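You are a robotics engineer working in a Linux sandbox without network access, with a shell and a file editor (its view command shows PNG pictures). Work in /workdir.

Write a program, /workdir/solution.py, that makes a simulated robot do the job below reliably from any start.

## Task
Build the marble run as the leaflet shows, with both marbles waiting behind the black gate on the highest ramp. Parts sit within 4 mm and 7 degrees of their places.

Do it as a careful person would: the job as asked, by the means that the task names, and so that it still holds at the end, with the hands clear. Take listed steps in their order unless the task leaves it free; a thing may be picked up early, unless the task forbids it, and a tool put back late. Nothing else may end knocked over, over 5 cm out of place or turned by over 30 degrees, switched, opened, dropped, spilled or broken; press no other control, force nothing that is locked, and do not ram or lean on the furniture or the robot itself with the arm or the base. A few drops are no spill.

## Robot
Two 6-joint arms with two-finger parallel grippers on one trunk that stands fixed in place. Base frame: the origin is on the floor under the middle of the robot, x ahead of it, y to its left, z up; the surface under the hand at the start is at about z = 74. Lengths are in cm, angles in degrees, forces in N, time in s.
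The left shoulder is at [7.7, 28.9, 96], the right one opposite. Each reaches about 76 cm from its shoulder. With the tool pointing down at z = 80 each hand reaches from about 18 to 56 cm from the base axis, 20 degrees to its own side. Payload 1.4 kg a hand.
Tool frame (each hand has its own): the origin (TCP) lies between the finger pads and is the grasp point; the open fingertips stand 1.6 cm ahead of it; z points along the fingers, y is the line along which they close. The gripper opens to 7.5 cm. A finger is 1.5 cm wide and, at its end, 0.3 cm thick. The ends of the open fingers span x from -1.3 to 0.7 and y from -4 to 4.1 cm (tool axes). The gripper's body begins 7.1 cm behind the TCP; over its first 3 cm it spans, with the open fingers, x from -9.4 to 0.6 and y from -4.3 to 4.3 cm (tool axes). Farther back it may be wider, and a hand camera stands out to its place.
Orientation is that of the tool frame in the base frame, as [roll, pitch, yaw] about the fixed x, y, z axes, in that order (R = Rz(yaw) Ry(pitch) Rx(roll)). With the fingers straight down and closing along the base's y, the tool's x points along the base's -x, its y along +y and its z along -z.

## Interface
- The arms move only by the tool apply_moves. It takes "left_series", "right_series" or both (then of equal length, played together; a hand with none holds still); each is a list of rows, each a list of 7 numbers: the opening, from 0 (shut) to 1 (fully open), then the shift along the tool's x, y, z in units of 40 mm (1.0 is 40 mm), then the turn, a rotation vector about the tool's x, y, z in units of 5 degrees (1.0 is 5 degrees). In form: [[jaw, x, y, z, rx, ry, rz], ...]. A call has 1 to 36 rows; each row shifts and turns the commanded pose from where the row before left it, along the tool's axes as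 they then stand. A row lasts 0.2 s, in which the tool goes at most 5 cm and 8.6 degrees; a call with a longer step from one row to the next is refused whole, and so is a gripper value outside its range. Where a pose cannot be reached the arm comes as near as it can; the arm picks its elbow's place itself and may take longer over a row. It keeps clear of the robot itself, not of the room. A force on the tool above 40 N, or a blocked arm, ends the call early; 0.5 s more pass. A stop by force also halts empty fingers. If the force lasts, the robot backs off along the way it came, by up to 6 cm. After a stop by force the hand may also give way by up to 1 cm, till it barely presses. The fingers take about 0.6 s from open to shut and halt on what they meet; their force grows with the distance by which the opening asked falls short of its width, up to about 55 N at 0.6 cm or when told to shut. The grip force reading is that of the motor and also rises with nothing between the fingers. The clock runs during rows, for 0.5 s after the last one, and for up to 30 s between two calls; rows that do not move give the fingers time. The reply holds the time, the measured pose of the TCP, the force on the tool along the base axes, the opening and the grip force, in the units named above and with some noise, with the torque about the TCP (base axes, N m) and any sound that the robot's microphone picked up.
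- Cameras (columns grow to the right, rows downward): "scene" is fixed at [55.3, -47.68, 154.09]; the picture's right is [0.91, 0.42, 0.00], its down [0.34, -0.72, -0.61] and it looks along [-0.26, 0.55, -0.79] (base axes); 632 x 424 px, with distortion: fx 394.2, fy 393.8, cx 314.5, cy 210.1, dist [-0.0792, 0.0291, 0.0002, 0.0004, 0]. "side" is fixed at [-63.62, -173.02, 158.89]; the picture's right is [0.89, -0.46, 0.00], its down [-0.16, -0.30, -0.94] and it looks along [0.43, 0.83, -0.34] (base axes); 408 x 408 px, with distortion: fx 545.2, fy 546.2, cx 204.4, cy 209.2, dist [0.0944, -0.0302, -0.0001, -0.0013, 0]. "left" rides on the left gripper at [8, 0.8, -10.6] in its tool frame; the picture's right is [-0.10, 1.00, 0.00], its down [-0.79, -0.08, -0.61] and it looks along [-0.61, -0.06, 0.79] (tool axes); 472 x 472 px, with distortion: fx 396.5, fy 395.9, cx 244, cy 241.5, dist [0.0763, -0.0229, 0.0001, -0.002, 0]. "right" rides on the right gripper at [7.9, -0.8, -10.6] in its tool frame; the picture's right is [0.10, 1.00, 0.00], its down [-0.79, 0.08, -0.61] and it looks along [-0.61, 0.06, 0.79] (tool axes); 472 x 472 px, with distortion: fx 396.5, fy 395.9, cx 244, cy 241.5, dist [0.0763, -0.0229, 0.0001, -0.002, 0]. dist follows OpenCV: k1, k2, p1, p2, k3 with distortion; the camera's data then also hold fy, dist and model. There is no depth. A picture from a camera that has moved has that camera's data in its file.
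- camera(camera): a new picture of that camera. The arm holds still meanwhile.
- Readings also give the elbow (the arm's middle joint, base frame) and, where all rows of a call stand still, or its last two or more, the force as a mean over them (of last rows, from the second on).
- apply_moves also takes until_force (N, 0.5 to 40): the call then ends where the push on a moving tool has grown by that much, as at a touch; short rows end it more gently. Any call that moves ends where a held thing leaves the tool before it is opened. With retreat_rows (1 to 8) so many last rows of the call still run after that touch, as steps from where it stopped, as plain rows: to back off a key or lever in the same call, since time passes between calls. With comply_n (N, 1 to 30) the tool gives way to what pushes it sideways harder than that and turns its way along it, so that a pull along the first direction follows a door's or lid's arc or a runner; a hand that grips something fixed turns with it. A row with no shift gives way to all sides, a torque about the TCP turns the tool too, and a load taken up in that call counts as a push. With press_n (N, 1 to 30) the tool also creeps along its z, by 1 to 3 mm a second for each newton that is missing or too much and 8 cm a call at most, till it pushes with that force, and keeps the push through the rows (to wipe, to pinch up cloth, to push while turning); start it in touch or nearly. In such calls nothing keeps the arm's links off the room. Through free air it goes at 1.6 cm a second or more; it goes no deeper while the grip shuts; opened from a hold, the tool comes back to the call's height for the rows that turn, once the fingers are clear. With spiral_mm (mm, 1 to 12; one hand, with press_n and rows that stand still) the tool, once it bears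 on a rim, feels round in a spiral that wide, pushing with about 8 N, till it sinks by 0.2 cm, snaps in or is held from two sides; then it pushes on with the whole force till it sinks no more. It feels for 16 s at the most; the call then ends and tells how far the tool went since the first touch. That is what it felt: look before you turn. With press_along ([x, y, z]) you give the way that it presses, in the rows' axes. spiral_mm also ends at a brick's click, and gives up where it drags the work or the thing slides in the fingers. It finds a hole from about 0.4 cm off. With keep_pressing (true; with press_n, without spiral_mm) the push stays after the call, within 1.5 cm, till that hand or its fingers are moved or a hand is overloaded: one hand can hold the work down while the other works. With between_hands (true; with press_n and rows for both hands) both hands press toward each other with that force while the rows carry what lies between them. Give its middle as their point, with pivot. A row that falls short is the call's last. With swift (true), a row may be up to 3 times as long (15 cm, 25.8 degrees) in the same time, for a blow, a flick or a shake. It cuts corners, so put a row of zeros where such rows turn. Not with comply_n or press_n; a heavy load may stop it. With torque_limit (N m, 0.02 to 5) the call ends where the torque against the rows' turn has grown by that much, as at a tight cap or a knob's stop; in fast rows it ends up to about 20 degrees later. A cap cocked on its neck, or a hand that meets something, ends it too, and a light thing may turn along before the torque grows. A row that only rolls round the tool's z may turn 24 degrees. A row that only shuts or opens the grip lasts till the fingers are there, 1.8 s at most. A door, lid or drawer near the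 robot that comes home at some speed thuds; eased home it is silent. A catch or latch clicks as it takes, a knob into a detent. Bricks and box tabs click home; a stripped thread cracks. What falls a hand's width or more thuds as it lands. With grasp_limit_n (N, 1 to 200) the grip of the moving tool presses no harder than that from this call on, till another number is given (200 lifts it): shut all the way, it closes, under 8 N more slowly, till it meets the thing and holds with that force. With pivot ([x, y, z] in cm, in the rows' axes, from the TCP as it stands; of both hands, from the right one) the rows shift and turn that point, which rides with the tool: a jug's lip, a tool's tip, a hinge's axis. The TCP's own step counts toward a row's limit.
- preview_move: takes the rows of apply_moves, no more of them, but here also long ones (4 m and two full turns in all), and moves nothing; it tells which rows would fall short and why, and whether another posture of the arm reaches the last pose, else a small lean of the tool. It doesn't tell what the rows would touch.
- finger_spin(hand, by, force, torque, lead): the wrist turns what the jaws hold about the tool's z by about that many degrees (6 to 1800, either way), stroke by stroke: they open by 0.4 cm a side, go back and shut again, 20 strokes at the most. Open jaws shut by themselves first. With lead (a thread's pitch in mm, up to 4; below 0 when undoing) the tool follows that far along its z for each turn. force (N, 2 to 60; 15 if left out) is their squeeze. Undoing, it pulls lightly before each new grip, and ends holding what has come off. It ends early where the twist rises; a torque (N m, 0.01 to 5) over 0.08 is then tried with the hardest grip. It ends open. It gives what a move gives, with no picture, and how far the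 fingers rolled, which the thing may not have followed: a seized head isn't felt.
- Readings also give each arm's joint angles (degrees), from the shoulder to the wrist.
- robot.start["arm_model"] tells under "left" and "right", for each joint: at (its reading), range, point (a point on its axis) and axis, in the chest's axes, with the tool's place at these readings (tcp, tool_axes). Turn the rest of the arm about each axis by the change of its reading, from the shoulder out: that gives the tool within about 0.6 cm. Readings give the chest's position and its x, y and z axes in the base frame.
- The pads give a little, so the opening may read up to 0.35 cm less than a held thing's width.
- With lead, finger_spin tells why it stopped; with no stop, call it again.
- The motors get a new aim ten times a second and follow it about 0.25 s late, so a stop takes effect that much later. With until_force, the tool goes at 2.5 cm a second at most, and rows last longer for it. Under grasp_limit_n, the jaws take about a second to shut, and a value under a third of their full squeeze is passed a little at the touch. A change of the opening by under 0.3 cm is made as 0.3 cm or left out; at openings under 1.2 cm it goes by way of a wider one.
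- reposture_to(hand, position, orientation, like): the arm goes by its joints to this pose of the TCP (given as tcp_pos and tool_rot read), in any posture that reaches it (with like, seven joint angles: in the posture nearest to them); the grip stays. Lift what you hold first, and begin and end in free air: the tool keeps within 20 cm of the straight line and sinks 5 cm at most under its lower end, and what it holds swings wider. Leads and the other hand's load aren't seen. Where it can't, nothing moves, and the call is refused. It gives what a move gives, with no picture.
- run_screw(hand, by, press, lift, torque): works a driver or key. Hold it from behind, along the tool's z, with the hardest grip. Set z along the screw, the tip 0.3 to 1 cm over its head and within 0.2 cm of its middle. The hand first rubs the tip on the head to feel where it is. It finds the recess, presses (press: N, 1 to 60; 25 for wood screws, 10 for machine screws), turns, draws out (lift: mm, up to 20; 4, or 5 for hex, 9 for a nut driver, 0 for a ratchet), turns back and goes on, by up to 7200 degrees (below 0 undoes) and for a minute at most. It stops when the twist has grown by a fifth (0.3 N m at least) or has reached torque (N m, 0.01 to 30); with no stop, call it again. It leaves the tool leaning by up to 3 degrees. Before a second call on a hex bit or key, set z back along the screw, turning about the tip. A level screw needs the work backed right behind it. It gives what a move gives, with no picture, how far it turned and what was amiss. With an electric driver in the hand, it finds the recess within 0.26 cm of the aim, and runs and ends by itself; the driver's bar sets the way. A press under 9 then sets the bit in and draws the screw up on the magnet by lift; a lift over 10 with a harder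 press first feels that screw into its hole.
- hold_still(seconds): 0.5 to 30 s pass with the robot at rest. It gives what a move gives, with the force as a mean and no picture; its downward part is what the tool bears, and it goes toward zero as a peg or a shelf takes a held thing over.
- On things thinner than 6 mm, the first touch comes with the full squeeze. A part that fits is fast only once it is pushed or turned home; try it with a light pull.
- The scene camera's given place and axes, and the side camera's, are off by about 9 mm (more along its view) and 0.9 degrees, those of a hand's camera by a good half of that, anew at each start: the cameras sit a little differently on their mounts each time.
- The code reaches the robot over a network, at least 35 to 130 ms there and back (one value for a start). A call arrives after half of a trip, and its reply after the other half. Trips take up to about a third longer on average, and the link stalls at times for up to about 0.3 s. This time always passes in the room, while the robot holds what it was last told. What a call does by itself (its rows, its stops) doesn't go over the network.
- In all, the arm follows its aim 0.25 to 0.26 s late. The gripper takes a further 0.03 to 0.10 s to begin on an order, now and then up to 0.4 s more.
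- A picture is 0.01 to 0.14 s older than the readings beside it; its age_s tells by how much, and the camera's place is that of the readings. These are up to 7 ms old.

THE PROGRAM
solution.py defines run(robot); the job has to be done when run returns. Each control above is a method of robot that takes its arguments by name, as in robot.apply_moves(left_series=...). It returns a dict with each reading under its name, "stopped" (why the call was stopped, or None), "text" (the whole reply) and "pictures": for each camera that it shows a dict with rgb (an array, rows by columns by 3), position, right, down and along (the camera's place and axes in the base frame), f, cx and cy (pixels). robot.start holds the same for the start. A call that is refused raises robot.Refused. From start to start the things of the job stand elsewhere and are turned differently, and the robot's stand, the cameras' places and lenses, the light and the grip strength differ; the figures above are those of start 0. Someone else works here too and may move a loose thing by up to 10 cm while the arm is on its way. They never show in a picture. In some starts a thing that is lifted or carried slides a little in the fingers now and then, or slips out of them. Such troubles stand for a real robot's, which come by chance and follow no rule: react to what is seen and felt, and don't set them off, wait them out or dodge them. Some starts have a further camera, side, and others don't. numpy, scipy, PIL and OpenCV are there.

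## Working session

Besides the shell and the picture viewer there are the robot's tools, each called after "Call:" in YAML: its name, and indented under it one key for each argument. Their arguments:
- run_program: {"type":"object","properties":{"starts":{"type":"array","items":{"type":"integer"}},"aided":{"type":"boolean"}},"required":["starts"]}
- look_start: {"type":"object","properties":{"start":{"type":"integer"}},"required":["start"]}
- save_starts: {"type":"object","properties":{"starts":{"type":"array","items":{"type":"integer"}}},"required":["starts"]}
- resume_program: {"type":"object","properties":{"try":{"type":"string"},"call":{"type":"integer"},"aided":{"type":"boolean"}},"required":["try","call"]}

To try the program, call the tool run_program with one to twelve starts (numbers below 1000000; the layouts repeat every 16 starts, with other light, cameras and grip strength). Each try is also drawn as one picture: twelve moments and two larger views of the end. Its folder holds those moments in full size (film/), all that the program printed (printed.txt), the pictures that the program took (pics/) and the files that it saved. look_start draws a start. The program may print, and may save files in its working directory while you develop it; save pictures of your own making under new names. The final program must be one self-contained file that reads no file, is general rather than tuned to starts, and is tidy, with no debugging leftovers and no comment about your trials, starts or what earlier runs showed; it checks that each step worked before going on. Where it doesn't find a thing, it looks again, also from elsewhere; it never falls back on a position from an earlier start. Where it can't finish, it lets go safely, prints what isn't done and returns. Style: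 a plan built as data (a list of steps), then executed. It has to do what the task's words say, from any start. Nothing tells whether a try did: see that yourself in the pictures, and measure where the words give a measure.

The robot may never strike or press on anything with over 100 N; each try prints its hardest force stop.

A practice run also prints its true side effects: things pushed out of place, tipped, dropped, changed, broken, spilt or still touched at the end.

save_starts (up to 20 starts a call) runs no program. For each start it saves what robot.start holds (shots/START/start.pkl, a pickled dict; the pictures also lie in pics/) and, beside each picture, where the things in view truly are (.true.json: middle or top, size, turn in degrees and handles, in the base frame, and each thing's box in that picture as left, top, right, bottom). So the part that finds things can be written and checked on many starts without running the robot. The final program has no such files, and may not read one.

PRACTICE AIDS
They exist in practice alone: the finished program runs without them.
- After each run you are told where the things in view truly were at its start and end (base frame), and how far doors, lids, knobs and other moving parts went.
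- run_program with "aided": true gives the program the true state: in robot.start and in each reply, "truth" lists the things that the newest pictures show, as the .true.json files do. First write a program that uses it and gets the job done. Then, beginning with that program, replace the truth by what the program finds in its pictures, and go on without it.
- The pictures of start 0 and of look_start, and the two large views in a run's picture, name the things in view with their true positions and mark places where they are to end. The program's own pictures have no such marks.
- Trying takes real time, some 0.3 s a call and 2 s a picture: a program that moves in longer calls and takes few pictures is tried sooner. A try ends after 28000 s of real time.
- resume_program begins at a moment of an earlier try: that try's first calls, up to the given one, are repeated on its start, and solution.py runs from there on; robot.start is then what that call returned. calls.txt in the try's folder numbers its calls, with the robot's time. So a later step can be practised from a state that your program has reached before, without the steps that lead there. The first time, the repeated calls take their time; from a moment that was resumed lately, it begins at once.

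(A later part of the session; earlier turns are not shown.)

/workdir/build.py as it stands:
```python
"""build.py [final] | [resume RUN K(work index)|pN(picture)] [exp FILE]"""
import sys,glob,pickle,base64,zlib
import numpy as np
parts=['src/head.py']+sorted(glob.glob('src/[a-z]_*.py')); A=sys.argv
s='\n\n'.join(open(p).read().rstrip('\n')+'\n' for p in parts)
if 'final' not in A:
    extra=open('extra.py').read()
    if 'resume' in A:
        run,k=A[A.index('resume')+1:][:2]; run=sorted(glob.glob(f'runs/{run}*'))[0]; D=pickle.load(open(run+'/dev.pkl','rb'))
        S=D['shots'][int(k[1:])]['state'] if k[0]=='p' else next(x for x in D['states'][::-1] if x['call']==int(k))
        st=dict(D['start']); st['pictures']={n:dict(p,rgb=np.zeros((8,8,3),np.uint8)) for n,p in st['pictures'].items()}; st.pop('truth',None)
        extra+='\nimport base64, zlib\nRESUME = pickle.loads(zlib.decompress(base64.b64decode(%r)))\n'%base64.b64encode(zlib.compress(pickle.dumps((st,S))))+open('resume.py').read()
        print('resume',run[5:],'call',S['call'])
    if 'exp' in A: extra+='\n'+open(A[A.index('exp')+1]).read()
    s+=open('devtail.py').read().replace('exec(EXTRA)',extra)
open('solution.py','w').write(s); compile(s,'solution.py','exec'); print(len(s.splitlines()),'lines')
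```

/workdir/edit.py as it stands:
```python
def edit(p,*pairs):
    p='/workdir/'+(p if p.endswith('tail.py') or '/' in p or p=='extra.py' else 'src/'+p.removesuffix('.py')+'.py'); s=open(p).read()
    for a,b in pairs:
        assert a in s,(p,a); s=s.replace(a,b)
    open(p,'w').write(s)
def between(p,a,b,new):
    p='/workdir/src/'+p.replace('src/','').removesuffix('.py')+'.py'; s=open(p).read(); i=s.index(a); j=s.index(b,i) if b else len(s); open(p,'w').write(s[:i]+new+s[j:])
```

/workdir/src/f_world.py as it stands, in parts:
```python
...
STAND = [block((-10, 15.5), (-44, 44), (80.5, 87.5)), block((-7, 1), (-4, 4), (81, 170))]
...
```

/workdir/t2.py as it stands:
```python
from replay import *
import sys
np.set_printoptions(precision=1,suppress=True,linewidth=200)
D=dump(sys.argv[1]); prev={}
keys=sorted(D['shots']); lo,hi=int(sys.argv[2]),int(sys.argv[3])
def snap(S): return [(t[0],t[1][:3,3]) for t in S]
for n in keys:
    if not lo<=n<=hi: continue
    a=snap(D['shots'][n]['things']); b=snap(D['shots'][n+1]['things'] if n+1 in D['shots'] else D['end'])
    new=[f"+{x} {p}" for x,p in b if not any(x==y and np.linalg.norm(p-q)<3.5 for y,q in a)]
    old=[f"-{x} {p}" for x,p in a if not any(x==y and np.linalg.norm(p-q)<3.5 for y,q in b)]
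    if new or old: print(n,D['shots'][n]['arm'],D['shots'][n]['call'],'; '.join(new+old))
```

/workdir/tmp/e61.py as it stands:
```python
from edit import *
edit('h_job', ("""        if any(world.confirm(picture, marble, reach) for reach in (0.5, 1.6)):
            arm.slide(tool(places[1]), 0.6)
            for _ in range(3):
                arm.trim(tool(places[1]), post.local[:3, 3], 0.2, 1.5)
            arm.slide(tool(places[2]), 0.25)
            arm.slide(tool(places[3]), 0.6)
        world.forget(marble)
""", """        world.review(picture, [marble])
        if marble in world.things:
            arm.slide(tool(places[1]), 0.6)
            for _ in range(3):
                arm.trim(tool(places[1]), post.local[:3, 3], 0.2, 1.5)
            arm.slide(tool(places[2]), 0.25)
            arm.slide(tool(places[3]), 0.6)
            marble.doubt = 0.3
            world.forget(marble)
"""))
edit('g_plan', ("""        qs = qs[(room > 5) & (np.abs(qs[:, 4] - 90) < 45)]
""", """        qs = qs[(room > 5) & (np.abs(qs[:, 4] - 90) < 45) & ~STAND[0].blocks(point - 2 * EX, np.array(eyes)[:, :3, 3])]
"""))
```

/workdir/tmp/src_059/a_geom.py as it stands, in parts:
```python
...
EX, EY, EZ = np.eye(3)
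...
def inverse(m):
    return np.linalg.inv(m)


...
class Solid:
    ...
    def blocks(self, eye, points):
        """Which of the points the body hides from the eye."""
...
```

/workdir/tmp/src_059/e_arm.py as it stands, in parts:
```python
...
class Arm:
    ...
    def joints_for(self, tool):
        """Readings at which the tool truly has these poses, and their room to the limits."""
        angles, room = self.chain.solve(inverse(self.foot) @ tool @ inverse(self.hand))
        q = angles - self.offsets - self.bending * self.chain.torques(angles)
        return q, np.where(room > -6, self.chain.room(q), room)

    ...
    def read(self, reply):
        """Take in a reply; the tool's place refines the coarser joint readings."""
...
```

```bash
cd /workdir && python3 - <<'EOF'
s=open('tmp/e61.py').read()
i=s.index("edit('g_plan'")
s=s[:i]+'''edit('g_plan', ("""        qs, room = arm.joints_for(np.array(eyes) @ inverse(arm.mount))
        qs = qs[(room > 5) & (np.abs(qs[:, 4] - 90) < 45)]
""", """        eyes = np.array(eyes)
        qs, room = arm.joints_for(eyes @ inverse(arm.mount))
        qs = qs[(room > 5) & (np.abs(qs[:, 4] - 90) < 45) & ~STAND[0].blocks(point - EX, eyes[:, :3, 3])]
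"""))
'''
open('tmp/e61.py','w').write(s)
EOF
python3 -c "exec(open('tmp/e61.py').read())" && python3 build.py && cat replay.py | head -70
```

```text
3040 lines
from dev import *
load('head','a_geom','b_vision','c_parts','d_chain','e_arm','f_world','g_plan','h_job')
class Fake:
    class Refused(Exception): pass
    def __init__(s,start): s.start=start
    def reposture_to(s,**k): raise s.Refused
    def preview_move(s,**k): return {'text':'every row is in reach'}
def dump(run): return pickle.load(open(sorted(glob.glob(f'/workdir/runs/{run}*'))[0]+'/dev.pkl','rb'))
def restore(b,S):
    w=b.world; w.things=[Thing(t['name'],w.kinds[t['name']],t['local']) for t in S['things']]
    for t,d in zip(w.things,S['things']):
        c=d['carrier']; vars(t).update(d); t.carrier=None if c is None else w.things[c] if isinstance(c,int) else w.arms[c=='left']
    for a,d in zip(w.arms,S['arms']): vars(a).update(d); a.grasp=a.grasp and Grasp(*a.grasp)
    for k,v in S.get('woods',{}).items(): w.woods[k and w.arms[k=='left']]=v
    b.checked=set(S.get('checked',S['built']))
    b.built={k:w.things[i] for k,i in S['built'].items()}
def state(run,k=-1,pic=None):
    """builder at k-th work() (or at picture pic, with that picture)"""
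    D=dump(run) if isinstance(run,str) else run; b=Builder(Fake(D['start']))
    if pic is None: restore(b,D['states'][k]); return b
    S=D['shots'][pic]; restore(b,S['state']); d=dict(S['data']); d['rgb']=cv2.imdecode(d['rgb'],1)
    b.world.robot.camera=lambda camera: {'pictures':{camera:d}}
    return b,b.world.look(S['arm'] and b.world.arms[S['arm']=='left'])
def nearest(w,arm,q,opening,load=(),skip=()):
    """what is closest, for one posture"""
    balls,(dots,radii)=arm.balls(q[None]),hand_dots(opening); dots=apply(arm.tool(q[None]),np.r_[dots,np.reshape(load,(-1,3))]); radii=np.r_[radii,np.zeros(len(load))]; out=[]
    for t in w.things:
        if t.carrier is not arm and t not in skip:
            o=[x for x in w.things if x is not t]; out+=[(round(w.distances(dots,radii,o)[0],1),t.name+' hand'),(round(w.distances(balls,BALL_RADII,o)[0],1),t.name+' arm')]
    out.append((round(float((dots[0,:,2]-radii).min()-TABLE),1),'table'))
    out.append((round(min((s.distance(np.r_[dots[0],balls[0]])-np.r_[radii,BALL_RADII]-.5).min() for s in STAND),1),'stand'))
    return [(float(a),b) for a,b in sorted(out)[:3]], round(float(w.clearance(arm,q[None],opening,skip,load,w.other(arm).q)[0]),1)
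def why(b,arm,thing,site,top=4):
    w=b.world; place,rise,watch=site; rows=[]
    for away in (withdrawn,raised):
      for i,g in enumerate(thing.kind.grasps):
        tools=place@np.array([s@g.tool for s in thing.kind.same])
        qs,room=arm.joints_for(np.stack([tools,away(tools,3),away(tools,LOOK_BACK),raised(tools,rise/2),raised(tools,rise)],axis=1))
        for k in range(len(tools)):
            if room[k].min()>-3:
                gaps=w.clearance(arm,qs[k],g.opening,[thing])
                rows.append((min(gaps.min()-0.2,(room[k].min()-2.5)/3),away.__name__,i,g.width,tools[k][:3,2].round(2),room[k].round(1),gaps.round(1),qs[k][gaps.argmin()],g.opening))
    rows.sort(key=lambda r:-r[0])
    for r in rows[:top]: print('    ',arm.name,*r[1:-2],nearest(w,arm,r[-2],r[-1],skip=[thing])[0][:2])
def site_of(b,step):
    seat=b.seat(step); return Site(seat, step.depth + 3, apply(seat, step.foot) + (step.depth + 0.3) * EZ)
def at_call(D,call): return state(D,k=max(i for i,s in enumerate(D['states']) if s['call']==call))
```

Call:
run_program:
  starts: [294668,314908,740508,264684,176168,210149,920283,712362,657719,216329]

```text
start 294668: the program ran to its end; ended at 1222 s after 516 calls; force stops 0; side effects: none; picture: runs/060_start294668/film.png
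truly, at the start (base frame, cm): marble run base middle [36.3, -6.2, 75.5], turned -168.0 degrees; catch cup middle [32.6, -25.5, 76.3], turned -96.0 degrees; red post middle [46.1, -26.4, 83.2], turned -96.0 degrees; wooden ramp middle [24.5, 16.9, 78.4], turned -68.0 degrees; yellow post middle [45.3, -33.8, 81.4], turned -96.0 degrees; wooden ramp middle [30.5, 19.3, 78.4], turned -68.0 degrees; green post middle [40.1, -25.8, 79.6], turned -96.0 degrees; wooden ramp middle [36.4, 21.7, 78.4], turned -68.0 degrees; blue post middle [39.4, -33.2, 77.8], turned -96.0 degrees; wooden ramp middle [41.0, 25.2, 78.1], turned 111.0 degrees; start gate middle [31.8, -33.5, 76.7], turned -96.0 degrees; glass marble middle [17.2, -13.4, 75.2], turned -176.0 degrees; glass marble middle [24.7, -30.7, 76.3], turned -96.0 degrees; ramp board middle [32.7, 20.2, 75.6], turned -68.0 degrees; post board middle [34.7, -29.2, 75.1], turned -96.0 degrees; marble run leaflet middle [68.0, -6.0, 87.3], turned -73.0 degrees
truly, at the end (base frame, cm): marble run base middle [36.3, -6.2, 75.5], turned -168.0 degrees; catch cup middle [31.7, -13.9, 78.0], turned 171.0 degrees; red post middle [36.5, -12.3, 82.9], turned -78.0 degrees; wooden ramp middle [35.9, -12.4, 92.4], turned 12.0 degrees; yellow post middle [42.4, -6.0, 81.1], turned -78.0 degrees; wooden ramp middle [42.5, -6.6, 88.8], turned 102.0 degrees; green post middle [36.1, -0.2, 79.3], turned 12.0 degrees; wooden ramp middle [36.7, 0.0, 85.2], turned -168.0 degrees; blue post middle [30.2, -6.5, 77.5], turned 12.0 degrees; wooden ramp middle [30.1, -5.9, 81.6], turned -79.0 degrees; start gate middle [39.3, -11.7, 93.4], turned -168.0 degrees; glass marble middle [37.9, -11.9, 93.0], turned -30.0 degrees; glass marble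 middle [35.5, -12.5, 93.3], turned -15.0 degrees
ramp on the yellow post: the ramp is not where it was
ramp on the yellow post: the ramp is not where it was
ramp on the yellow post: the ramp is not where it was
The marble run is built.
[516c 183p 212s] end, robot time 1222.5 MB 200

start 314908: the program ran to its end; ended at 1298 s after 563 calls; force stops 0; side effects: none; picture: runs/060_start314908/film.png
truly, at the start (base frame, cm): marble run base middle [36.3, -6.2, 75.5], turned -168.0 degrees; catch cup middle [32.6, -25.5, 76.3], turned -96.0 degrees; red post middle [46.1, -26.4, 83.2], turned -96.0 degrees; wooden ramp middle [24.5, 16.9, 78.4], turned -68.0 degrees; yellow post middle [45.3, -33.8, 81.4], turned -96.0 degrees; wooden ramp middle [30.5, 19.3, 78.4], turned -68.0 degrees; green post middle [40.1, -25.8, 79.6], turned -96.0 degrees; wooden ramp middle [36.4, 21.6, 78.4], turned -68.0 degrees; blue post middle [39.3, -33.2, 77.8], turned -96.0 degrees; wooden ramp middle [41.0, 25.2, 78.1], turned 111.0 degrees; start gate middle [31.8, -33.5, 76.7], turned -96.0 degrees; glass marble middle [17.2, -13.4, 75.2], turned -176.0 degrees; glass marble middle [24.7, -30.7, 76.3], turned -96.0 degrees; post board middle [34.7, -29.2, 75.1], turned -96.0 degrees; ramp board middle [32.7, 20.1, 75.6], turned -68.0 degrees; marble run leaflet middle [68.0, -6.1, 87.3], turned -73.0 degrees
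truly, at the end (base frame, cm): marble run base middle [36.3, -6.2, 75.5], turned -168.0 degrees; catch cup middle [31.8, -14.0, 78.0], turned 172.0 degrees; red post middle [36.5, -12.3, 82.9], turned 12.0 degrees; wooden ramp middle [35.9, -12.4, 92.4], turned 12.0 degrees; yellow post middle [42.4, -6.0, 81.1], turned -78.0 degrees; wooden ramp middle [42.5, -6.6, 88.8], turned 102.0 degrees; green post middle [36.1, -0.2, 79.3], turned 12.0 degrees; wooden ramp middle [36.7, 0.0, 85.2], turned -168.0 degrees; blue post middle [30.2, -6.5, 77.5], turned 11.0 degrees; wooden ramp middle [30.1, -5.9, 81.6], turned -79.0 degrees; start gate middle [39.3, -11.7, 93.4], turned -168.0 degrees; glass marble middle [37.9, -12.0, 93.0], turned -91.0 degrees; glass marble middle [35.5, -12.6, 93.3], turned -15.0 degrees
The marble run is built.
[563c 207p 246s] end, robot time 1297.8 MB 259

start 740508: the program ran to its end; ended at 1227 s after 531 calls; force stops 0; side effects: none; picture: runs/060_start740508/film.png
truly, at the start (base frame, cm): marble run base middle [36.3, -6.2, 75.5], turned -168.0 degrees; catch cup middle [32.6, -25.5, 76.3], turned -96.0 degrees; red post middle [46.1, -26.4, 83.2], turned -96.0 degrees; wooden ramp middle [24.5, 16.9, 78.4], turned -68.0 degrees; yellow post middle [45.3, -33.8, 81.4], turned -96.0 degrees; wooden ramp middle [30.5, 19.3, 78.4], turned -68.0 degrees; green post middle [40.1, -25.8, 79.6], turned -96.0 degrees; wooden ramp middle [36.4, 21.6, 78.4], turned -68.0 degrees; blue post middle [39.3, -33.2, 77.8], turned -96.0 degrees; wooden ramp middle [41.0, 25.2, 78.1], turned 111.0 degrees; start gate middle [31.8, -33.5, 76.7], turned -96.0 degrees; glass marble middle [17.2, -13.4, 75.2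], turned -176.0 degrees; glass marble middle [24.7, -30.7, 76.3], turned -96.0 degrees; post board middle [34.7, -29.2, 75.1], turned -96.0 degrees; ramp board middle [32.7, 20.1, 75.6], turned -68.0 degrees; marble run leaflet middle [68.0, -6.1, 87.3], turned -73.0 degrees
truly, at the end (base frame, cm): marble run base middle [36.3, -6.2, 75.5], turned -168.0 degrees; catch cup middle [31.7, -14.0, 78.0], turned 172.0 degrees; red post middle [36.5, -12.3, 82.9], turned 12.0 degrees; wooden ramp middle [35.9, -12.4, 92.4], turned 12.0 degrees; yellow post middle [42.4, -6.0, 81.1], turned -78.0 degrees; wooden ramp middle [42.5, -6.6, 88.8], turned 102.0 degrees; green post middle [36.1, -0.2, 79.3], turned 12.0 degrees; wooden ramp middle [36.7, 0.0, 85.2], turned -168.0 degrees; blue post middle [30.3, -6.5, 77.5], turned 12.0 degrees; wooden ramp middle [30.1, -5.9, 81.6], turned -78.0 degrees; start gate middle [39.3, -11.7, 93.4], turned -168.0 degrees; glass marble middle [37.9, -12.1, 93.0], turned -12.0 degrees; glass marble middle [35.5, -12.7, 93.3], turned 3.0 degrees
The marble run is built.
[531c 193p 199s] end, robot time 1226.5 MB 224

start 264684: the program ran to its end; ended at 1148 s after 474 calls; force stops 0; side effects: none; picture: runs/060_start264684/film.png
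truly, at the start (base frame, cm): marble run base middle [36.3, -6.2, 75.5], turned -168.0 degrees; catch cup middle [32.6, -25.5, 76.3], turned -96.0 degrees; red post middle [46.1, -26.4, 83.2], turned -96.0 degrees; wooden ramp middle [24.5, 16.9, 78.4], turned -68.0 degrees; yellow post middle [45.3, -33.8, 81.4], turned -96.0 degrees; wooden ramp middle [30.5, 19.3, 78.4], turned -68.0 degrees; green post middle [40.1, -25.8, 79.6], turned -96.0 degrees; wooden ramp middle [36.4, 21.6, 78.4], turned -68.0 degrees; blue post middle [39.3, -33.2, 77.8], turned -96.0 degrees; wooden ramp middle [41.0, 25.2, 78.1], turned 111.0 degrees; start gate middle [31.8, -33.5, 76.7], turned -96.0 degrees; glass marble middle [17.2, -13.4, 75.2], turned -176.0 degrees; glass marble middle [24.7, -30.7, 76.3], turned -96.0 degrees; post board middle [34.7, -29.2, 75.1], turned -96.0 degrees; ramp board middle [32.7, 20.1, 75.6], turned -68.0 degrees; marble run leaflet middle [68.0, -6.1, 87.3], turned -73.0 degrees
truly, at the end (base frame, cm): marble run base middle [36.3, -6.2, 75.5], turned -168.0 degrees; catch cup middle [31.7, -13.9, 78.0], turned 171.0 degrees; red post middle [36.5, -12.3, 82.9], turned 12.0 degrees; wooden ramp middle [35.9, -12.4, 92.4], turned 12.0 degrees; yellow post middle [42.4, -6.0, 81.1], turned -78.0 degrees; wooden ramp middle [42.5, -6.6, 88.8], turned 102.0 degrees; green post middle [36.1, -0.2, 79.3], turned 12.0 degrees; wooden ramp middle [36.7, 0.0, 85.2], turned -168.0 degrees; blue post middle [30.2, -6.5, 77.5], turned 12.0 degrees; wooden ramp middle [30.1, -5.8, 81.6], turned -78.0 degrees; start gate middle [39.3, -11.7, 93.4], turned -168.0 degrees; glass marble middle [37.9, -12.1, 93.0], turned -12.0 degrees; glass marble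 middle [35.5, -12.5, 93.3], turned -129.0 degrees
The marble run is built.
[474c 163p 183s] end, robot time 1147.8 MB 261

start 176168: the program ran to its end; ended at 1065 s after 524 calls; force stops 0; side effects: none; picture: runs/060_start176168/film.png
truly, at the start (base frame, cm): marble run base middle [41.9, 6.5, 75.5], turned 164.0 degrees; catch cup middle [42.0, -21.5, 76.3], turned -90.0 degrees; red post middle [55.5, -21.0, 83.2], turned -90.0 degrees; wooden ramp middle [34.4, 29.2, 78.4], turned -91.0 degrees; yellow post middle [55.5, -28.5, 81.4], turned -90.0 degrees; wooden ramp middle [40.8, 29.2, 78.4], turned -91.0 degrees; green post middle [49.5, -21.0, 79.6], turned -90.0 degrees; wooden ramp middle [47.2, 29.1, 78.4], turned -91.0 degrees; blue post middle [46.3, -30.8, 77.8], turned 119.0 degrees; wooden ramp middle [53.6, 29.0, 78.4], turned -91.0 degrees; start gate middle [42.0, -29.5, 76.7], turned -90.0 degrees; glass marble middle [35.4, -11.7, 75.2], turned 10.0 degrees; glass marble middle [34.7, -27.5, 76.3], turned -90.0 degrees; ramp board middle [43.2, 29.1, 75.6], turned -91.0 degrees; post board middle [44.5, -25.0, 75.1], turned -90.0 degrees
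truly, at the end (base frame, cm): marble run base middle [41.9, 6.5, 75.5], turned 164.0 degrees; catch cup middle [34.4, 1.9, 78.0], turned -165.0 degrees; red post middle [39.3, 1.0, 82.9], turned -16.0 degrees; wooden ramp middle [36.6, 9.7, 81.6], turned -106.0 degrees; yellow post middle [47.4, 3.9, 81.1], turned -16.0 degrees; wooden ramp middle [45.1, 11.8, 85.2], turned 164.0 degrees; green post middle [44.5, 12.0, 79.3], turned -16.0 degrees; wooden ramp middle [38.7, 1.2, 92.4], turned -16.0 degrees; blue post middle [36.4, 9.1, 77.5], turned -16.0 degrees; wooden ramp middle [47.2, 3.3, 88.8], turned 74.0 degrees; start gate middle [42.0, 0.3, 93.4], turned -16.0 degrees; glass marble middle [38.2, 1.2, 93.3], turned 26.0 degrees; glass marble middle [40.6, 0.7, 93.0], turned -169.0 degrees
gate: the way to the gate is not as planned
gate: the gate was not gripped as meant
gate: the gate was not gripped as meant
gate: the gate is not where it was
The marble run is built.
[524c 194p 133s] end, robot time 1065.0 MB 216

start 210149: the program ran to its end; ended at 1098 s after 662 calls; force stops 0; side effects: none; picture: runs/060_start210149/film.png
truly, at the start (base frame, cm): marble run base middle [34.1, 2.8, 75.5], turned 60.0 degrees; catch cup middle [32.4, -20.4, 76.3], turned -102.0 degrees; red post middle [45.6, -22.9, 83.2], turned -102.0 degrees; wooden ramp middle [24.5, 27.6, 78.4], turned -83.0 degrees; yellow post middle [44.0, -30.2, 81.4], turned -102.0 degrees; wooden ramp middle [30.8, 28.4, 78.4], turned -83.0 degrees; green post middle [39.8, -21.6, 79.6], turned -102.0 degrees; wooden ramp middle [37.2, 29.2, 78.4], turned -83.0 degrees; blue post middle [38.6, -25.4, 77.8], turned -14.0 degrees; wooden ramp middle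 [43.5, 30.0, 78.4], turned -83.0 degrees; start gate middle [30.6, -28.3, 76.7], turned -102.0 degrees; glass marble middle [25.4, -17.9, 76.3], turned -102.0 degrees; glass marble middle [23.9, -24.7, 76.3], turned -102.0 degrees; ramp board middle [33.2, 28.7, 75.6], turned -83.0 degrees; post board middle [34.0, -24.4, 75.1], turned -102.0 degrees
truly, at the end (base frame, cm): marble run base middle [34.1, 2.8, 75.5], turned 60.0 degrees; catch cup middle [31.4, 11.3, 78.0], turned -71.0 degrees; red post middle [29.3, 6.7, 82.9], turned -30.0 degrees; wooden ramp middle [29.6, 7.2, 92.4], turned -120.0 degrees; yellow post middle [30.2, -1.9, 81.1], turned -30.0 degrees; wooden ramp middle [29.7, -1.6, 88.8], turned -30.0 degrees; green post middle [38.8, -1.0, 79.3], turned -29.0 degrees; wooden ramp middle [38.5, -1.6, 85.2], turned 61.0 degrees; blue post middle [37.9, 7.5, 77.5], turned -120.0 degrees; wooden ramp middle [38.4, 7.2, 81.6], turned 150.0 degrees; start gate middle [27.9, 4.2, 93.4], turned -120.0 degrees; glass marble middle [29.8, 7.6, 93.3], turned -26.0 degrees; glass marble middle [29.0, 5.3, 93.0], turned -159.0 degrees
gate: no direct way to bring a gate to its place
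gate: no direct way to bring a gate to its place
gate: no direct way to bring a gate to its place
The marble run is built.
[662c 158p 168s] end, robot time 1098.2 MB 267

start 920283: the program ran to its end; ended at 1102 s after 517 calls; force stops 0; side effects: none; picture: runs/060_start920283/film.png
truly, at the start (base frame, cm): marble run base middle [42.7, -5.1, 75.5], turned -109.0 degrees; catch cup middle [35.7, -30.5, 76.3], turned -92.0 degrees; red post middle [49.2, -30.6, 83.2], turned -92.0 degrees; wooden ramp middle [27.4, 20.4, 78.4], turned -99.0 degrees; yellow post middle [48.8, -38.1, 81.4], turned -92.0 degrees; wooden ramp middle [33.8, 19.5, 78.4], turned -99.0 degrees; green post middle [43.2, -30.3, 79.6], turned -92.0 degrees; wooden ramp middle [40.1, 18.5, 78.4], turned -99.0 degrees; blue post middle [42.2, -34.4, 77.8], turned 161.0 degrees; wooden ramp middle [46.4, 17.5, 78.4], turned -99.0 degrees; start gate middle [35.3, -38.5, 76.7], turned -92.0 degrees; glass marble middle [25.9, -19.7, 75.2], turned -76.0 degrees; glass marble middle [28.1, -36.2, 76.3], turned -92.0 degrees; ramp board middle [36.1, 19.1, 75.6], turned -99.0 degrees; post board middle [38.0, -34.1, 75.1], turned -92.0 degrees; marble run leaflet middle [70.4, -11.5, 87.3], turned -86.0 degrees
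truly, at the end (base frame, cm): marble run base middle [42.7, -5.1, 75.5], turned -109.0 degrees; catch cup middle [47.0, -12.9, 78.0], turned 53.0 degrees; red post middle [48.1, -7.9, 82.9], turned -19.0 degrees; wooden ramp middle [39.3, -10.3, 81.6], turned -18.0 degrees; yellow post middle [45.5, 0.3, 81.1], turned -19.0 degrees; wooden ramp middle [37.5, -1.6, 85.2], turned -108.0 degrees; green post middle [37.3, -2.2, 79.3], turned -108.0 degrees; wooden ramp middle [46.1, 0.1, 88.8], turned 161.0 degrees; blue post middle [39.8, -10.4, 77.5], turned -19.0 degrees; wooden ramp middle [47.8, -8.5, 92.4], turned 71.0 degrees; start gate middle [48.9, -5.2, 93.4], turned 71.0 degrees; glass marble middle [47.4, -8.8, 93.3], turned 7.0 degrees; glass marble middle [48.7, -6.7, 93.0], turned 63.0 degrees
gate: the gate was not gripped as meant
The marble run is built.
[517c 191p 121s] end, robot time 1102.3 MB 224

start 712362: the program ran to its end; ended at 989 s after 443 calls; force stops 0; side effects: none; picture: runs/060_start712362/film.png
truly, at the start (base frame, cm): marble run base middle [36.5, -6.6, 75.5], turned 151.0 degrees; catch cup middle [33.0, -29.3, 76.3], turned 46.0 degrees; red post middle [45.5, -31.0, 83.2], turned -90.0 degrees; wooden ramp middle [27.2, 22.1, 78.4], turned -94.0 degrees; yellow post middle [45.5, -38.5, 81.4], turned -90.0 degrees; wooden ramp middle [33.5, 21.6, 78.4], turned -94.0 degrees; green post middle [39.5, -31.0, 79.6], turned -90.0 degrees; wooden ramp middle [39.9, 21.2, 78.4], turned -94.0 degrees; blue post middle [36.4, -40.7, 77.8], turned -149.0 degrees; wooden ramp middle [46.3, 20.7, 78.4], turned -94.0 degrees; start gate middle [32.0, -39.5, 76.7], turned -90.0 degrees; glass marble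 middle [25.0, -23.2, 75.2], turned -8.0 degrees; glass marble middle [22.7, -35.7, 76.1], turned 11.0 degrees; ramp board middle [35.9, 21.5, 75.6], turned -94.0 degrees; post board middle [34.5, -35.0, 75.1], turned -90.0 degrees; marble run leaflet middle [68.2, -8.1, 87.3], turned -101.0 degrees
truly, at the end (base frame, cm): marble run base middle [36.5, -6.6, 75.5], turned 151.0 degrees; catch cup middle [28.1, -9.3, 78.0], turned -28.0 degrees; red post middle [32.7, -11.3, 82.9], turned 60.0 degrees; wooden ramp middle [32.0, -2.2, 81.6], turned -119.0 degrees; yellow post middle [41.2, -10.4, 81.1], turned -29.0 degrees; wooden ramp middle [40.8, -2.2, 85.2], turned 150.0 degrees; green post middle [40.3, -1.8, 79.3], turned -29.0 degrees; wooden ramp middle [40.9, -10.9, 88.8], turned 61.0 degrees; blue post middle [31.8, -2.7, 77.5], turned -29.0 degrees; wooden ramp middle [32.1, -11.0, 92.4], turned -30.0 degrees; start gate middle [35.1, -12.8, 93.4], turned 150.0 degrees; glass marble middle [31.6, -11.1, 93.3], turned 150.0 degrees; glass marble middle [33.9, -11.9, 93.0], turned 134.0 degrees
The marble run is built.
[443c 156p 153s] end, robot time 989.3 MB 263

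start 657719: the program ran to its end; ended at 989 s after 460 calls; force stops 0; side effects: none; picture: runs/060_start657719/film.png
truly, at the start (base frame, cm): marble run base middle [37.7, -8.2, 75.5], turned -23.0 degrees; catch cup middle [31.3, -30.5, 76.3], turned -3.0 degrees; red post middle [43.6, -28.9, 83.2], turned -77.0 degrees; wooden ramp middle [22.5, 18.3, 78.4], turned -92.0 degrees; yellow post middle [45.3, -36.2, 81.4], turned -77.0 degrees; wooden ramp middle [28.9, 18.1, 78.4], turned -92.0 degrees; green post middle [37.7, -30.2, 79.6], turned -77.0 degrees; wooden ramp middle [35.3, 17.9, 78.4], turned -92.0 degrees; blue post middle [39.5, -37.5, 77.8], turned -77.0 degrees; wooden ramp middle [41.7, 17.6, 78.4], turned -92.0 degrees; start gate middle [32.4, -40.3, 76.7], turned -77.0 degrees; glass marble middle [23.2, -33.2, 76.3], turned -77.0 degrees; glass marble middle [26.8, -40.0, 76.1], turned -37.0 degrees; ramp board middle [31.3, 18.0, 75.6], turned -92.0 degrees; post board middle [33.8, -35.3, 75.1], turned -77.0 degrees
truly, at the end (base frame, cm): marble run base middle [37.7, -8.2, 75.5], turned -23.0 degrees; catch cup middle [45.7, -4.5, 78.0], turned 65.0 degrees; red post middle [41.0, -3.1, 82.9], turned -23.0 degrees; wooden ramp middle [33.9, -13.1, 85.2], turned -23.0 degrees; yellow post middle [32.6, -4.9, 81.1], turned 67.0 degrees; wooden ramp middle [42.6, -12.0, 81.6], turned 67.0 degrees; green post middle [34.4, -13.3, 79.3], turned -23.0 degrees; wooden ramp middle [32.8, -4.4, 88.8], turned -112.0 degrees; blue post middle [42.9, -11.5, 77.5], turned -113.0 degrees; wooden ramp middle [41.5, -3.3, 92.4], turned 157.0 degrees; start gate middle [38.3, -2.0, 93.4], turned -23.0 degrees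; glass marble middle [42.0, -3.3, 93.3], turned 77.0 degrees; glass marble middle [39.6, -2.7, 93.0], turned 103.0 degrees
The marble run is built.
[460c 174p 140s] end, robot time 989.4 MB 216

start 216329: the program ran to its end; ended at 1050 s after 495 calls; force stops 0; side effects: none; picture: runs/060_start216329/film.png
truly, at the start (base frame, cm): marble run base middle [36.2, 4.3, 75.5], turned -38.0 degrees; catch cup middle [31.8, -21.7, 76.3], turned -100.0 degrees; red post middle [45.2, -23.5, 83.2], turned -100.0 degrees; wooden ramp middle [26.3, 30.3, 78.4], turned -87.0 degrees; yellow post middle [43.9, -30.9, 81.4], turned -100.0 degrees; wooden ramp middle [32.7, 30.6, 78.4], turned -87.0 degrees; green post middle [39.3, -22.5, 79.6], turned -100.0 degrees; wooden ramp middle [39.1, 30.9, 78.4], turned -87.0 degrees; blue post middle [37.1, -26.4, 77.8], turned 15.0 degrees; wooden ramp middle [45.5, 31.2, 78.4], turned -87.0 degrees; start gate middle [30.4, -29.5, 76.7], turned -100.0 degrees; glass marble middle [25.5, -17.4, 76.1], turned -2.0 degrees; glass marble middle [23.6, -26.3, 76.3], turned -100.0 degrees; ramp board middle [35.1, 30.7, 75.6], turned -87.0 degrees; post board middle [33.6, -25.5, 75.1], turned -100.0 degrees; marble run leaflet middle [70.1, 1.3, 87.3], turned -78.0 degrees
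truly, at the end (base frame, cm): marble run base middle [36.2, 4.3, 75.5], turned -38.0 degrees; catch cup middle [45.0, 5.9, 78.0], turned -48.0 degrees; red post middle [40.7, 8.4, 82.9], turned -38.0 degrees; wooden ramp middle [41.1, 8.0, 92.4], turned 142.0 degrees; yellow post middle [32.1, 8.7, 81.1], turned -128.0 degrees; wooden ramp middle [32.4, 9.2, 88.8], turned -127.0 degrees; green post middle [31.7, 0.2, 79.3], turned -38.0 degrees; wooden ramp middle [31.2, 0.5, 85.2], turned -38.0 degrees; blue post middle [40.3, -0.2, 77.5], turned 52.0 degrees; wooden ramp middle [40.0, -0.7, 81.6], turned 52.0 degrees; start gate middle [38.4, 10.1, 93.4], turned -38.0 degrees; glass marble middle [41.6, 7.8, 93.3], turned -129.0 degrees; glass marble middle [39.4, 9.1, 93.0], turned 93.0 degrees
The marble run is built.
[495c 180p 152s] end, robot time 1049.8 MB 263
```

```bash
cd /workdir; cp -r src tmp/src_060; ./lg 060_start210149 "WORK gate" | cut -c1-210 | head -48; echo; ./lg 060_start176168 "WORK gate" | cut -c1-180 | head -44
```

```text
[348c 118p 120s] WORK gate
[348c 118p 120s] ASTRAY gate [37.24 -1.18 76.8] doubt .5
[348c 118p 121s] route gate [37.24 -1.18 76.8] None
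[348c 118p 121s] route gate [37.24 -1.18 76.8] None
[434c 118p 122s] route gate [37.24 -1.18 76.8] None
[434c 118p 122s] TROUBLE no direct way to bring a gate to its place
[434c 118p 122s] WORK gate
[437c 119p 123s] ASTRAY gate [37.24 -1.18 76.8] doubt .7
[437c 119p 123s] route gate [37.24 -1.18 76.8] None
[437c 119p 124s] route gate [37.24 -1.18 76.8] None
[501c 119p 125s] route gate [37.24 -1.18 76.8] None
[501c 119p 125s] TROUBLE no direct way to bring a gate to its place
[501c 119p 125s] WORK gate
[503c 120p 126s] ASTRAY gate [37.24 -1.18 76.8] doubt .7
[503c 120p 127s] route gate [37.24 -1.18 76.8] None
[503c 120p 127s] route gate [37.24 -1.18 76.8] None
[571c 120p 128s] route gate [37.24 -1.18 76.8] None
[571c 120p 129s] forget gate [37.24 -1.18 76.8]
[571c 120p 129s] TROUBLE no direct way to bring a gate to its place
[571c 120p 129s] WORK gate
[575c 122p 146s] route gate [29.54 -28.08 76.75] ['take right .6 [-.5 . 4.4] [.3 . -.9]', 'put right .3 [-.5 . 4.4] [.3 . -.9]']
[577c 123p 147s] loose gate [29.67 -27.98 76.7] .87/82 [-.25 .01 .03 .49 -.76 .19]
[579c 124p 147s] loose gate [29.62 -28.07 76.79] .86/93 [-.24 .04 . .56 -.59 -.09]
[581c 124p 147s] grip right 0 2.28
[583c 125p 147s] held by right .96/77 [-.11 . .05 -.04 1.49 .14]
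[583c 125p 147s] WORK gate
[583c 125p 148s] route gate [29.59 -28.01 81.09] ['put right .4 [-.5 -. 4.4] [.4 -. -.9]']
[592c 129p 150s] lined up h 1.90 [-. -.02 -1.31 .31 .07] bias [. . .] 
[594c 130p 150s] entered h 1.17 off .00 
[596c 131p 151s] side views 3 ray [.31 .67 -.67] [-14. 24. 16.] [-14. 24. 16.]
[608c 139p 155s] lined up h 2.18 [.01 -.01 -.67 -.16 -.01] bias [.04 .08 -.08] 
[615c 143p 157s] pressed to -.40: h .09 F [-3.5 -4.7 -3.8] slid [-. . -.] 
[615c 143p 157s] entered h .09 off .03 
[617c 143p 157s] grip right 6.0 5.98
[619c 144p 157s] CHECK gate right .70/915/0.3 .56/85/0.7 .60/108/0.8 [.05 .06 . 1.79 1.88 -.31] 
[619c 144p 157s] WORK first marble
[619c 144p 157s] route marble [22.74 -24.53 76.05] ['take right 2.1 [-.2 . .9] [. . -1.]', 'put right 2.3 [-.2 . .9] [. . -1.]']
[622c 145p 158s] loose marble [22.88 -24.54 76.17] .83/51 [. .01 -.04 . . .]
[624c 146p 158s] loose marble [22.88 -24.47 76.09] .83/51 [.02 .05 -.07 -. . .01]
[626c 146p 158s] grip right 0 2.38
[628c 147p 158s] held by right .80/35 [.11 . -.21 -. . -.]
[628c 147p 158s] WORK first marble
[628c 147p 159s] route marble [22.9 -24.71 80.8] ['put right 2.3 [-.1 -. .7] [-. -. -1.]']
[634c 149p 160s] lined up h .16 [.03 -.03 -.15 -. -.06] bias [. . .] 
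[635c 149p 160s] grip right 4.1 4.07
[637c 150p 160s] CHECK first marble right .71/942/0.3 .76/24/0.5 .80/18/0.4 [-.02 .34 .01 . -. .] 
[637c 150p 160s] WORK second marble
[637c 150p 161s] route marble [24.29 -17.69 76.08] ['take right 2.0 [-.2 . .9] [. . -1.]', 'put right 2.7 [-.2 . .9] [. . -1.]']

[398c 147p 102s] WORK gate
[398c 147p 103s] route gate [41.15 -30.33 76.8] ['take right .5 [.2 . 4.5] [-.3 . -.9]', 'put right 1.1 [.2 . 4.5] [-.3 . -.9]']
[401c 148p 104s] loose gate [41.15 -29.96 76.79] .74/44 [-.01 -. -. -. -.17 .17]
[403c 149p 104s] loose gate [41.16 -30.29 78.9] .53/86 [. . -.01 -.01 -.01 .02]
[403c 149p 104s] TROUBLE the way to the gate is not as planned
[403c 149p 104s] WORK gate
[403c 149p 105s] route gate [41.12 -30.35 78.87] ['take right .4 [.2 . 4.5] [-.3 . -.9]', 'put right 1.1 [.2 . 4.5] [-.3 . -.9]']
[405c 150p 105s] loose gate [41.13 -30.3 78.79] .75/61 [-.17 .04 -.13 .84 -. .51]
[407c 151p 105s] loose gate [41.17 -30.25 78.43] .60/91 [-. -. . -. .01 .01]
[409c 151p 105s] grip right 0 .0
[410c 151p 105s] grip right 6.0 6.01
[411c 151p 105s] TROUBLE the gate was not gripped as meant
[411c 151p 105s] WORK gate
[411c 151p 106s] route gate [41.11 -30.27 78.48] ['take right .5 [.2 . 4.5] [-.3 . -.9]', 'put right 1.1 [.2 . 4.5] [-.3 . -.9]']
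[414c 152p 106s] loose gate [41.01 -29.84 78.33] .81/62 [-.02 .6 -.02 -.25 .09 .23]
[417c 153p 106s] loose gate [41.07 -29.6 78.14] .70/44 [-. -.01 .07 .08 .03 .02]
[420c 153p 106s] grip right 0 .0
[421c 153p 106s] grip right 6.0 5.97
[422c 153p 106s] TROUBLE the gate was not gripped as meant
[422c 153p 106s] WORK gate
[422c 153p 107s] route gate [41.05 -29.58 78.23] ['take right .5 [.2 . 4.5] [-.3 . -.9]', 'put right 1.1 [.2 . 4.5] [-.3 . -.9]']
[424c 154p 107s] loose gate [41. -29.72 77.93] .78/64 [-.22 -.06 -.21 -1.01 .01 -.08]
[426c 155p 107s] forget gate [40.91 -29.74 77.92]
[426c 155p 107s] TROUBLE the gate is not where it was
[428c 156p 108s] WORK gate
[428c 156p 109s] route gate [41.32 -29.92 77.05] ['take right 1.5 [.2 . 4.5] [-.3 . -.9]', 'put right 1.1 [.2 . 4.5] [-.3 . -.9]']
[430c 157p 109s] loose gate [41.16 -29.86 76.74] .72/44 [.01 .02 . -.09 -.12 .01]
[432c 158p 109s] loose gate [41.19 -29.87 76.78] .42/83 [.07 .01 .01 .24 -2.1 -.63]
[434c 158p 109s] grip right 0 2.28
[436c 159p 109s] held by right .92/41 [.01 . -.01 -.03 .37 .06]
[436c 159p 109s] WORK gate
[436c 159p 110s] route gate [41.33 -29.83 81.26] ['put right 1.2 [.2 . 4.5] [-.3 -. -.9]']
[445c 163p 112s] lined up h 1.76 [-.01 -.01 .34 -.68 -.21] bias [-. . .] 
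[447c 164p 113s] entered h 1.24 off .08 
[449c 165p 114s] side views 0 ray [-.25 .01 -.97]
[449c 165p 114s] TROUBLE no free way for the left arm
[456c 169p 116s] lined up h 2.10 [.01 .02 .12 -.11 .61] bias [. -. .] 
[458c 170p 116s] entered h 1.29 off .31 
[470c 176p 120s] lined up h 2.02 [-.02 -.01 .73 -.05 .18] bias [-. .02 -.] 
[475c 178p 121s] pressed to -.40: h .39 F [-3.3 -4.1 -1.7] slid [-. . -.] 
[478c 179p 121s] pressed to -.90: h .02 F [-2.8 -3.5 -1.7] slid [-. . -.] 
[478c 179p 121s] entered h .02 off .42 
[479c 179p 121s] grip right 6.0 6.01
[481c 180p 122s] CHECK gate right .69/1560/0.5 .36/82/0.7 .18/104/0.8 [-.03 -.04 .02 -2.83 -2.84 .83] 
```

```bash
cd /workdir && ./lg 060_start294668 "WORK ramp on the yellow" | cut -c1-180 | head -28; for s in 294668 314908 740508 264684; do ./lg 060_start$s | grep -E "stroke|forget marble|ASTRAY" | cut -c1-120 | head -8; echo; done
```

```text
[281c 98p 133s] WORK ramp on the yellow post
[281c 98p 133s] route ramp [27.47 19.48 78.41] None
[281c 98p 134s] route ramp [24.56 17.28 78.5] None
[281c 98p 136s] route ramp [27.47 19.48 78.41] ['take left 3.1 [-6.8 .1 5.5] [. -.7 -.7]', 'put left 1.8 [-6.8 .1 5.5] [. -.7 -.7]']
[285c 99p 137s] forget ramp [27.28 19.4 78.27]
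[285c 99p 140s] TROUBLE the ramp is not where it was
[287c 100p 142s] WORK ramp on the yellow post
[287c 100p 146s] route ramp [33.72 20.91 78.64] ['take left .3 [-5. . 4.5] [. . -1.]', 'pass right 3.7 [. -.6 1.] [. 1. .3]', 'pass left 3.8 [.4 . 3.7] [-.5 . -.9]', 'put left 1.5 
[289c 101p 146s] forget ramp [33.72 20.91 78.64]
[289c 101p 150s] TROUBLE the ramp is not where it was
[291c 102p 151s] WORK ramp on the yellow post
[291c 102p 152s] route ramp [27.93 18.7 78.28] None
[291c 102p 152s] route ramp [24.64 17.4 78.56] None
[291c 102p 153s] route ramp [27.93 18.7 78.28] ['take left 4.2 [-6.8 .1 5.5] [. -.7 -.7]', 'put left 1.8 [-6.8 .1 5.5] [. -.7 -.7]']
[293c 103p 154s] forget ramp [27.71 18.59 78.18]
[293c 103p 154s] TROUBLE the ramp is not where it was
[295c 104p 155s] WORK ramp on the yellow post
[295c 104p 162s] route ramp [30.61 19.76 78.47] ['take left .7 [-.2 . 3.8] [. . -1.]', 'pass right 4.0 [. -.6 1.] [. 1. .3]', 'pass left 3.8 [.4 . 3.7] [-.5 . -.9]', 'put left 1.5 
[297c 105p 162s] loose ramp [30.67 19.61 78.5] .84/300 [.02 .01 .07 -.14 -.01 -.03]
[299c 106p 163s] loose ramp [30.65 19.59 78.49] .79/321 [.02 .01 .06 -.04 .17 .05]
[301c 106p 163s] grip left 0 3.75
[303c 107p 163s] held by left .75/346 [-.02 . -.03 .12 .14 -.05]
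[303c 107p 163s] WORK ramp on the yellow post
[303c 107p 169s] route ramp [30.67 19.5 83.01] ['pass right 4.0 [. -.6 1.] [. 1. .3]', 'pass left 3.8 [.4 . 3.7] [-.5 . -.9]', 'put left 1.5 [.4 . 3.7] [-.5 . -.9]']
[305c 108p 169s] held by left .73/302 [. -. .23 -.03 -2.94 .04]
[307c 109p 170s] held by right .88/245 [-. -.24 -.08 -.78 -.23 -.18]
[311c 110p 170s] held by right .79/299 [.03 .04 -.06 .24 .35 -.02]
[313c 110p 170s] grip right 0 2.8
[45c 16p 36s] ASTRAY marble [17.16 -13.14 75.16] doubt .3
[77c 28p 52s] ASTRAY marble [17.16 -13.14 75.16] doubt .3
[86c 31p 62s] stroke blue post [17.16 -13.14 75.16] None
[106c 38p 68s] ASTRAY marble [17.16 -13.14 75.16] doubt .3
[144c 52p 83s] ASTRAY marble [17.16 -13.14 75.16] doubt .3
[155c 55p 97s] stroke green post [17.16 -13.14 75.16] (array([.78, -3.13, 3.78]), array([.6 , -.1 , .79]), array([3.95, 
[162c 56p 97s] forget marble [17.16 -13.14 75.16]
[198c 71p 111s] ASTRAY marble [20.88 -7.23 75.16] doubt .5

[52c 19p 39s] ASTRAY marble [16.94 -13.35 75.16] doubt .5
[75c 27p 54s] ASTRAY marble [16.94 -13.35 75.16] doubt .5
[84c 30p 62s] stroke blue post [16.94 -13.35 75.16] None
[119c 44p 71s] ASTRAY marble [16.94 -13.35 75.16] doubt .5
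[164c 61p 88s] ASTRAY marble [16.94 -13.35 75.16] doubt .5
[174c 64p 101s] stroke green post [16.94 -13.35 75.16] None
[193c 71p 109s] ASTRAY marble [16.94 -13.35 75.16] doubt .5
[226c 83p 126s] ASTRAY marble [16.94 -13.35 75.16] doubt .5

[43c 16p 34s] ASTRAY marble [17.26 -13.48 75.19] doubt .3
[66c 24p 50s] ASTRAY marble [17.26 -13.48 75.19] doubt .3
[76c 27p 61s] stroke blue post [17.26 -13.48 75.19] None
[96c 34p 67s] ASTRAY marble [17.26 -13.48 75.19] doubt .3
[122c 42p 79s] ASTRAY marble [17.26 -13.48 75.19] doubt .3
[131c 45p 89s] stroke green post [17.26 -13.48 75.19] (array([.78, -3.13, 3.78]), array([.6 , -.1 , .79]), array([3.95, 
[138c 46p 90s] forget marble [17.26 -13.48 75.19]
[158c 53p 102s] ASTRAY marble [20.82 -7.25 75.15] doubt .5

[40c 14p 33s] ASTRAY marble [17.46 -13.7 75.19] doubt .3
[68c 24p 48s] ASTRAY marble [17.46 -13.7 75.19] doubt .3
[77c 27p 58s] stroke blue post [17.46 -13.7 75.19] None
[99c 35p 65s] ASTRAY marble [17.46 -13.7 75.19] doubt .3
[145c 52p 82s] ASTRAY marble [17.46 -13.7 75.19] doubt .3
[155c 55p 95s] stroke green post [17.46 -13.7 75.19] (array([.78, -3.13, 3.78]), array([.6 , -.1 , .79]), array([3.95, 6
[162c 56p 95s] forget marble [17.55 -13.67 75.17]
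[180c 62p 106s] ASTRAY marble [21.19 -7.46 75.19] doubt .5
```

```bash
cd /workdir && python3 t2.py 060_start210149 0 125 | cut -c1-200 | grep -i gate; echo; python3 t2.py 060_start294668 0 106 | cut -c1-220 | grep -i "ramp"; python3 view.py 060_start176168 4 1.0 148:all 149:all 151:all 155:all
```

```text
8 right 24 +gate [38.1  0.4 76.4]; +blue post [ 37.5 -25.3  77.9]
120 right 503 -gate [38.1  0.4 76.8]
122 right 575 +gate [ 29.5 -28.1  74.9]
124 right 579 +gate [ 29.6 -28.1  79.3]; -gate [ 29.7 -28.   74.8]
125 right 583 +gate [26.8  4.6 95.8]; -gate [ 29.6 -28.1  79.3]

1 None 7 +base [37.4 -5.1 76.6]; +post board [ 35.6 -28.   74.9]; +ramp board [33.9 20.8 74.9]; +leaflet [59.5 -7.9 74.1]; +blue post [ 40.2 -32.   77.8]; +green post [ 41.1 -23.8  79.5]; +yellow post [ 46.2 -32.6  81.4]
15 left 41 +ramp board [29.6 19.4 74.7]; +ramp [27.7 19.  75. ]; +ramp [36.7 21.6 75.1]; +ramp [40.9 26.2 74.8]; +ramp [24.7 16.8 75.1]; -ramp board [33.  20.3 74.9]
40 left 112 +ramp [41.2 26.  79.3]; -ramp [41.  26.1 74.9]
41 left 116 +ramp [30.2 -6.5 83.6]; -ramp [41.2 26.  79.3]
77 left 220 +ramp [36.5 21.6 79.6]; -ramp [36.7 21.4 75.3]
78 left 224 +ramp [36.1  0.  87.2]; -ramp [36.5 21.6 79.6]
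100 left 287 +ramp [34.  20.3 75.4]; +ramp board [32.7 20.7 74.9]; -ramp board [29.4 19.3 74.7]; -ramp [24.5 16.7 75.1]
101 left 289 -ramp [34.  20.3 75.4]
102 left 291 +ramp [24.8 16.9 75.3]
106 left 299 +ramp [30.9 19.  79.7]; -ramp [30.9 19.1 75.2]
148; right; marbl+post +gate 0.62/377; gate 0.74/44; marbl 0.78/51
149; right; marbl+post +gate 0.53/335; gate 0.34/89; gate 0.35/85; gate 0.54/87; gate 0.53/86; gate 0.53/86
151; right; marbl+post +gate 0.55/376; gate 0.55/103; gate 0.60/92; gate 0.60/91; gate 0.60/91
155; right; marbl+post +gate 0.62/320; gate 0.37/120; gate 0.59/83; gate 0.64/75; gate 0.67/73; gate 0.37/121; gate 0.59/83; gate 0.64/75; gate 0.67/73; gate 0.48/99
```

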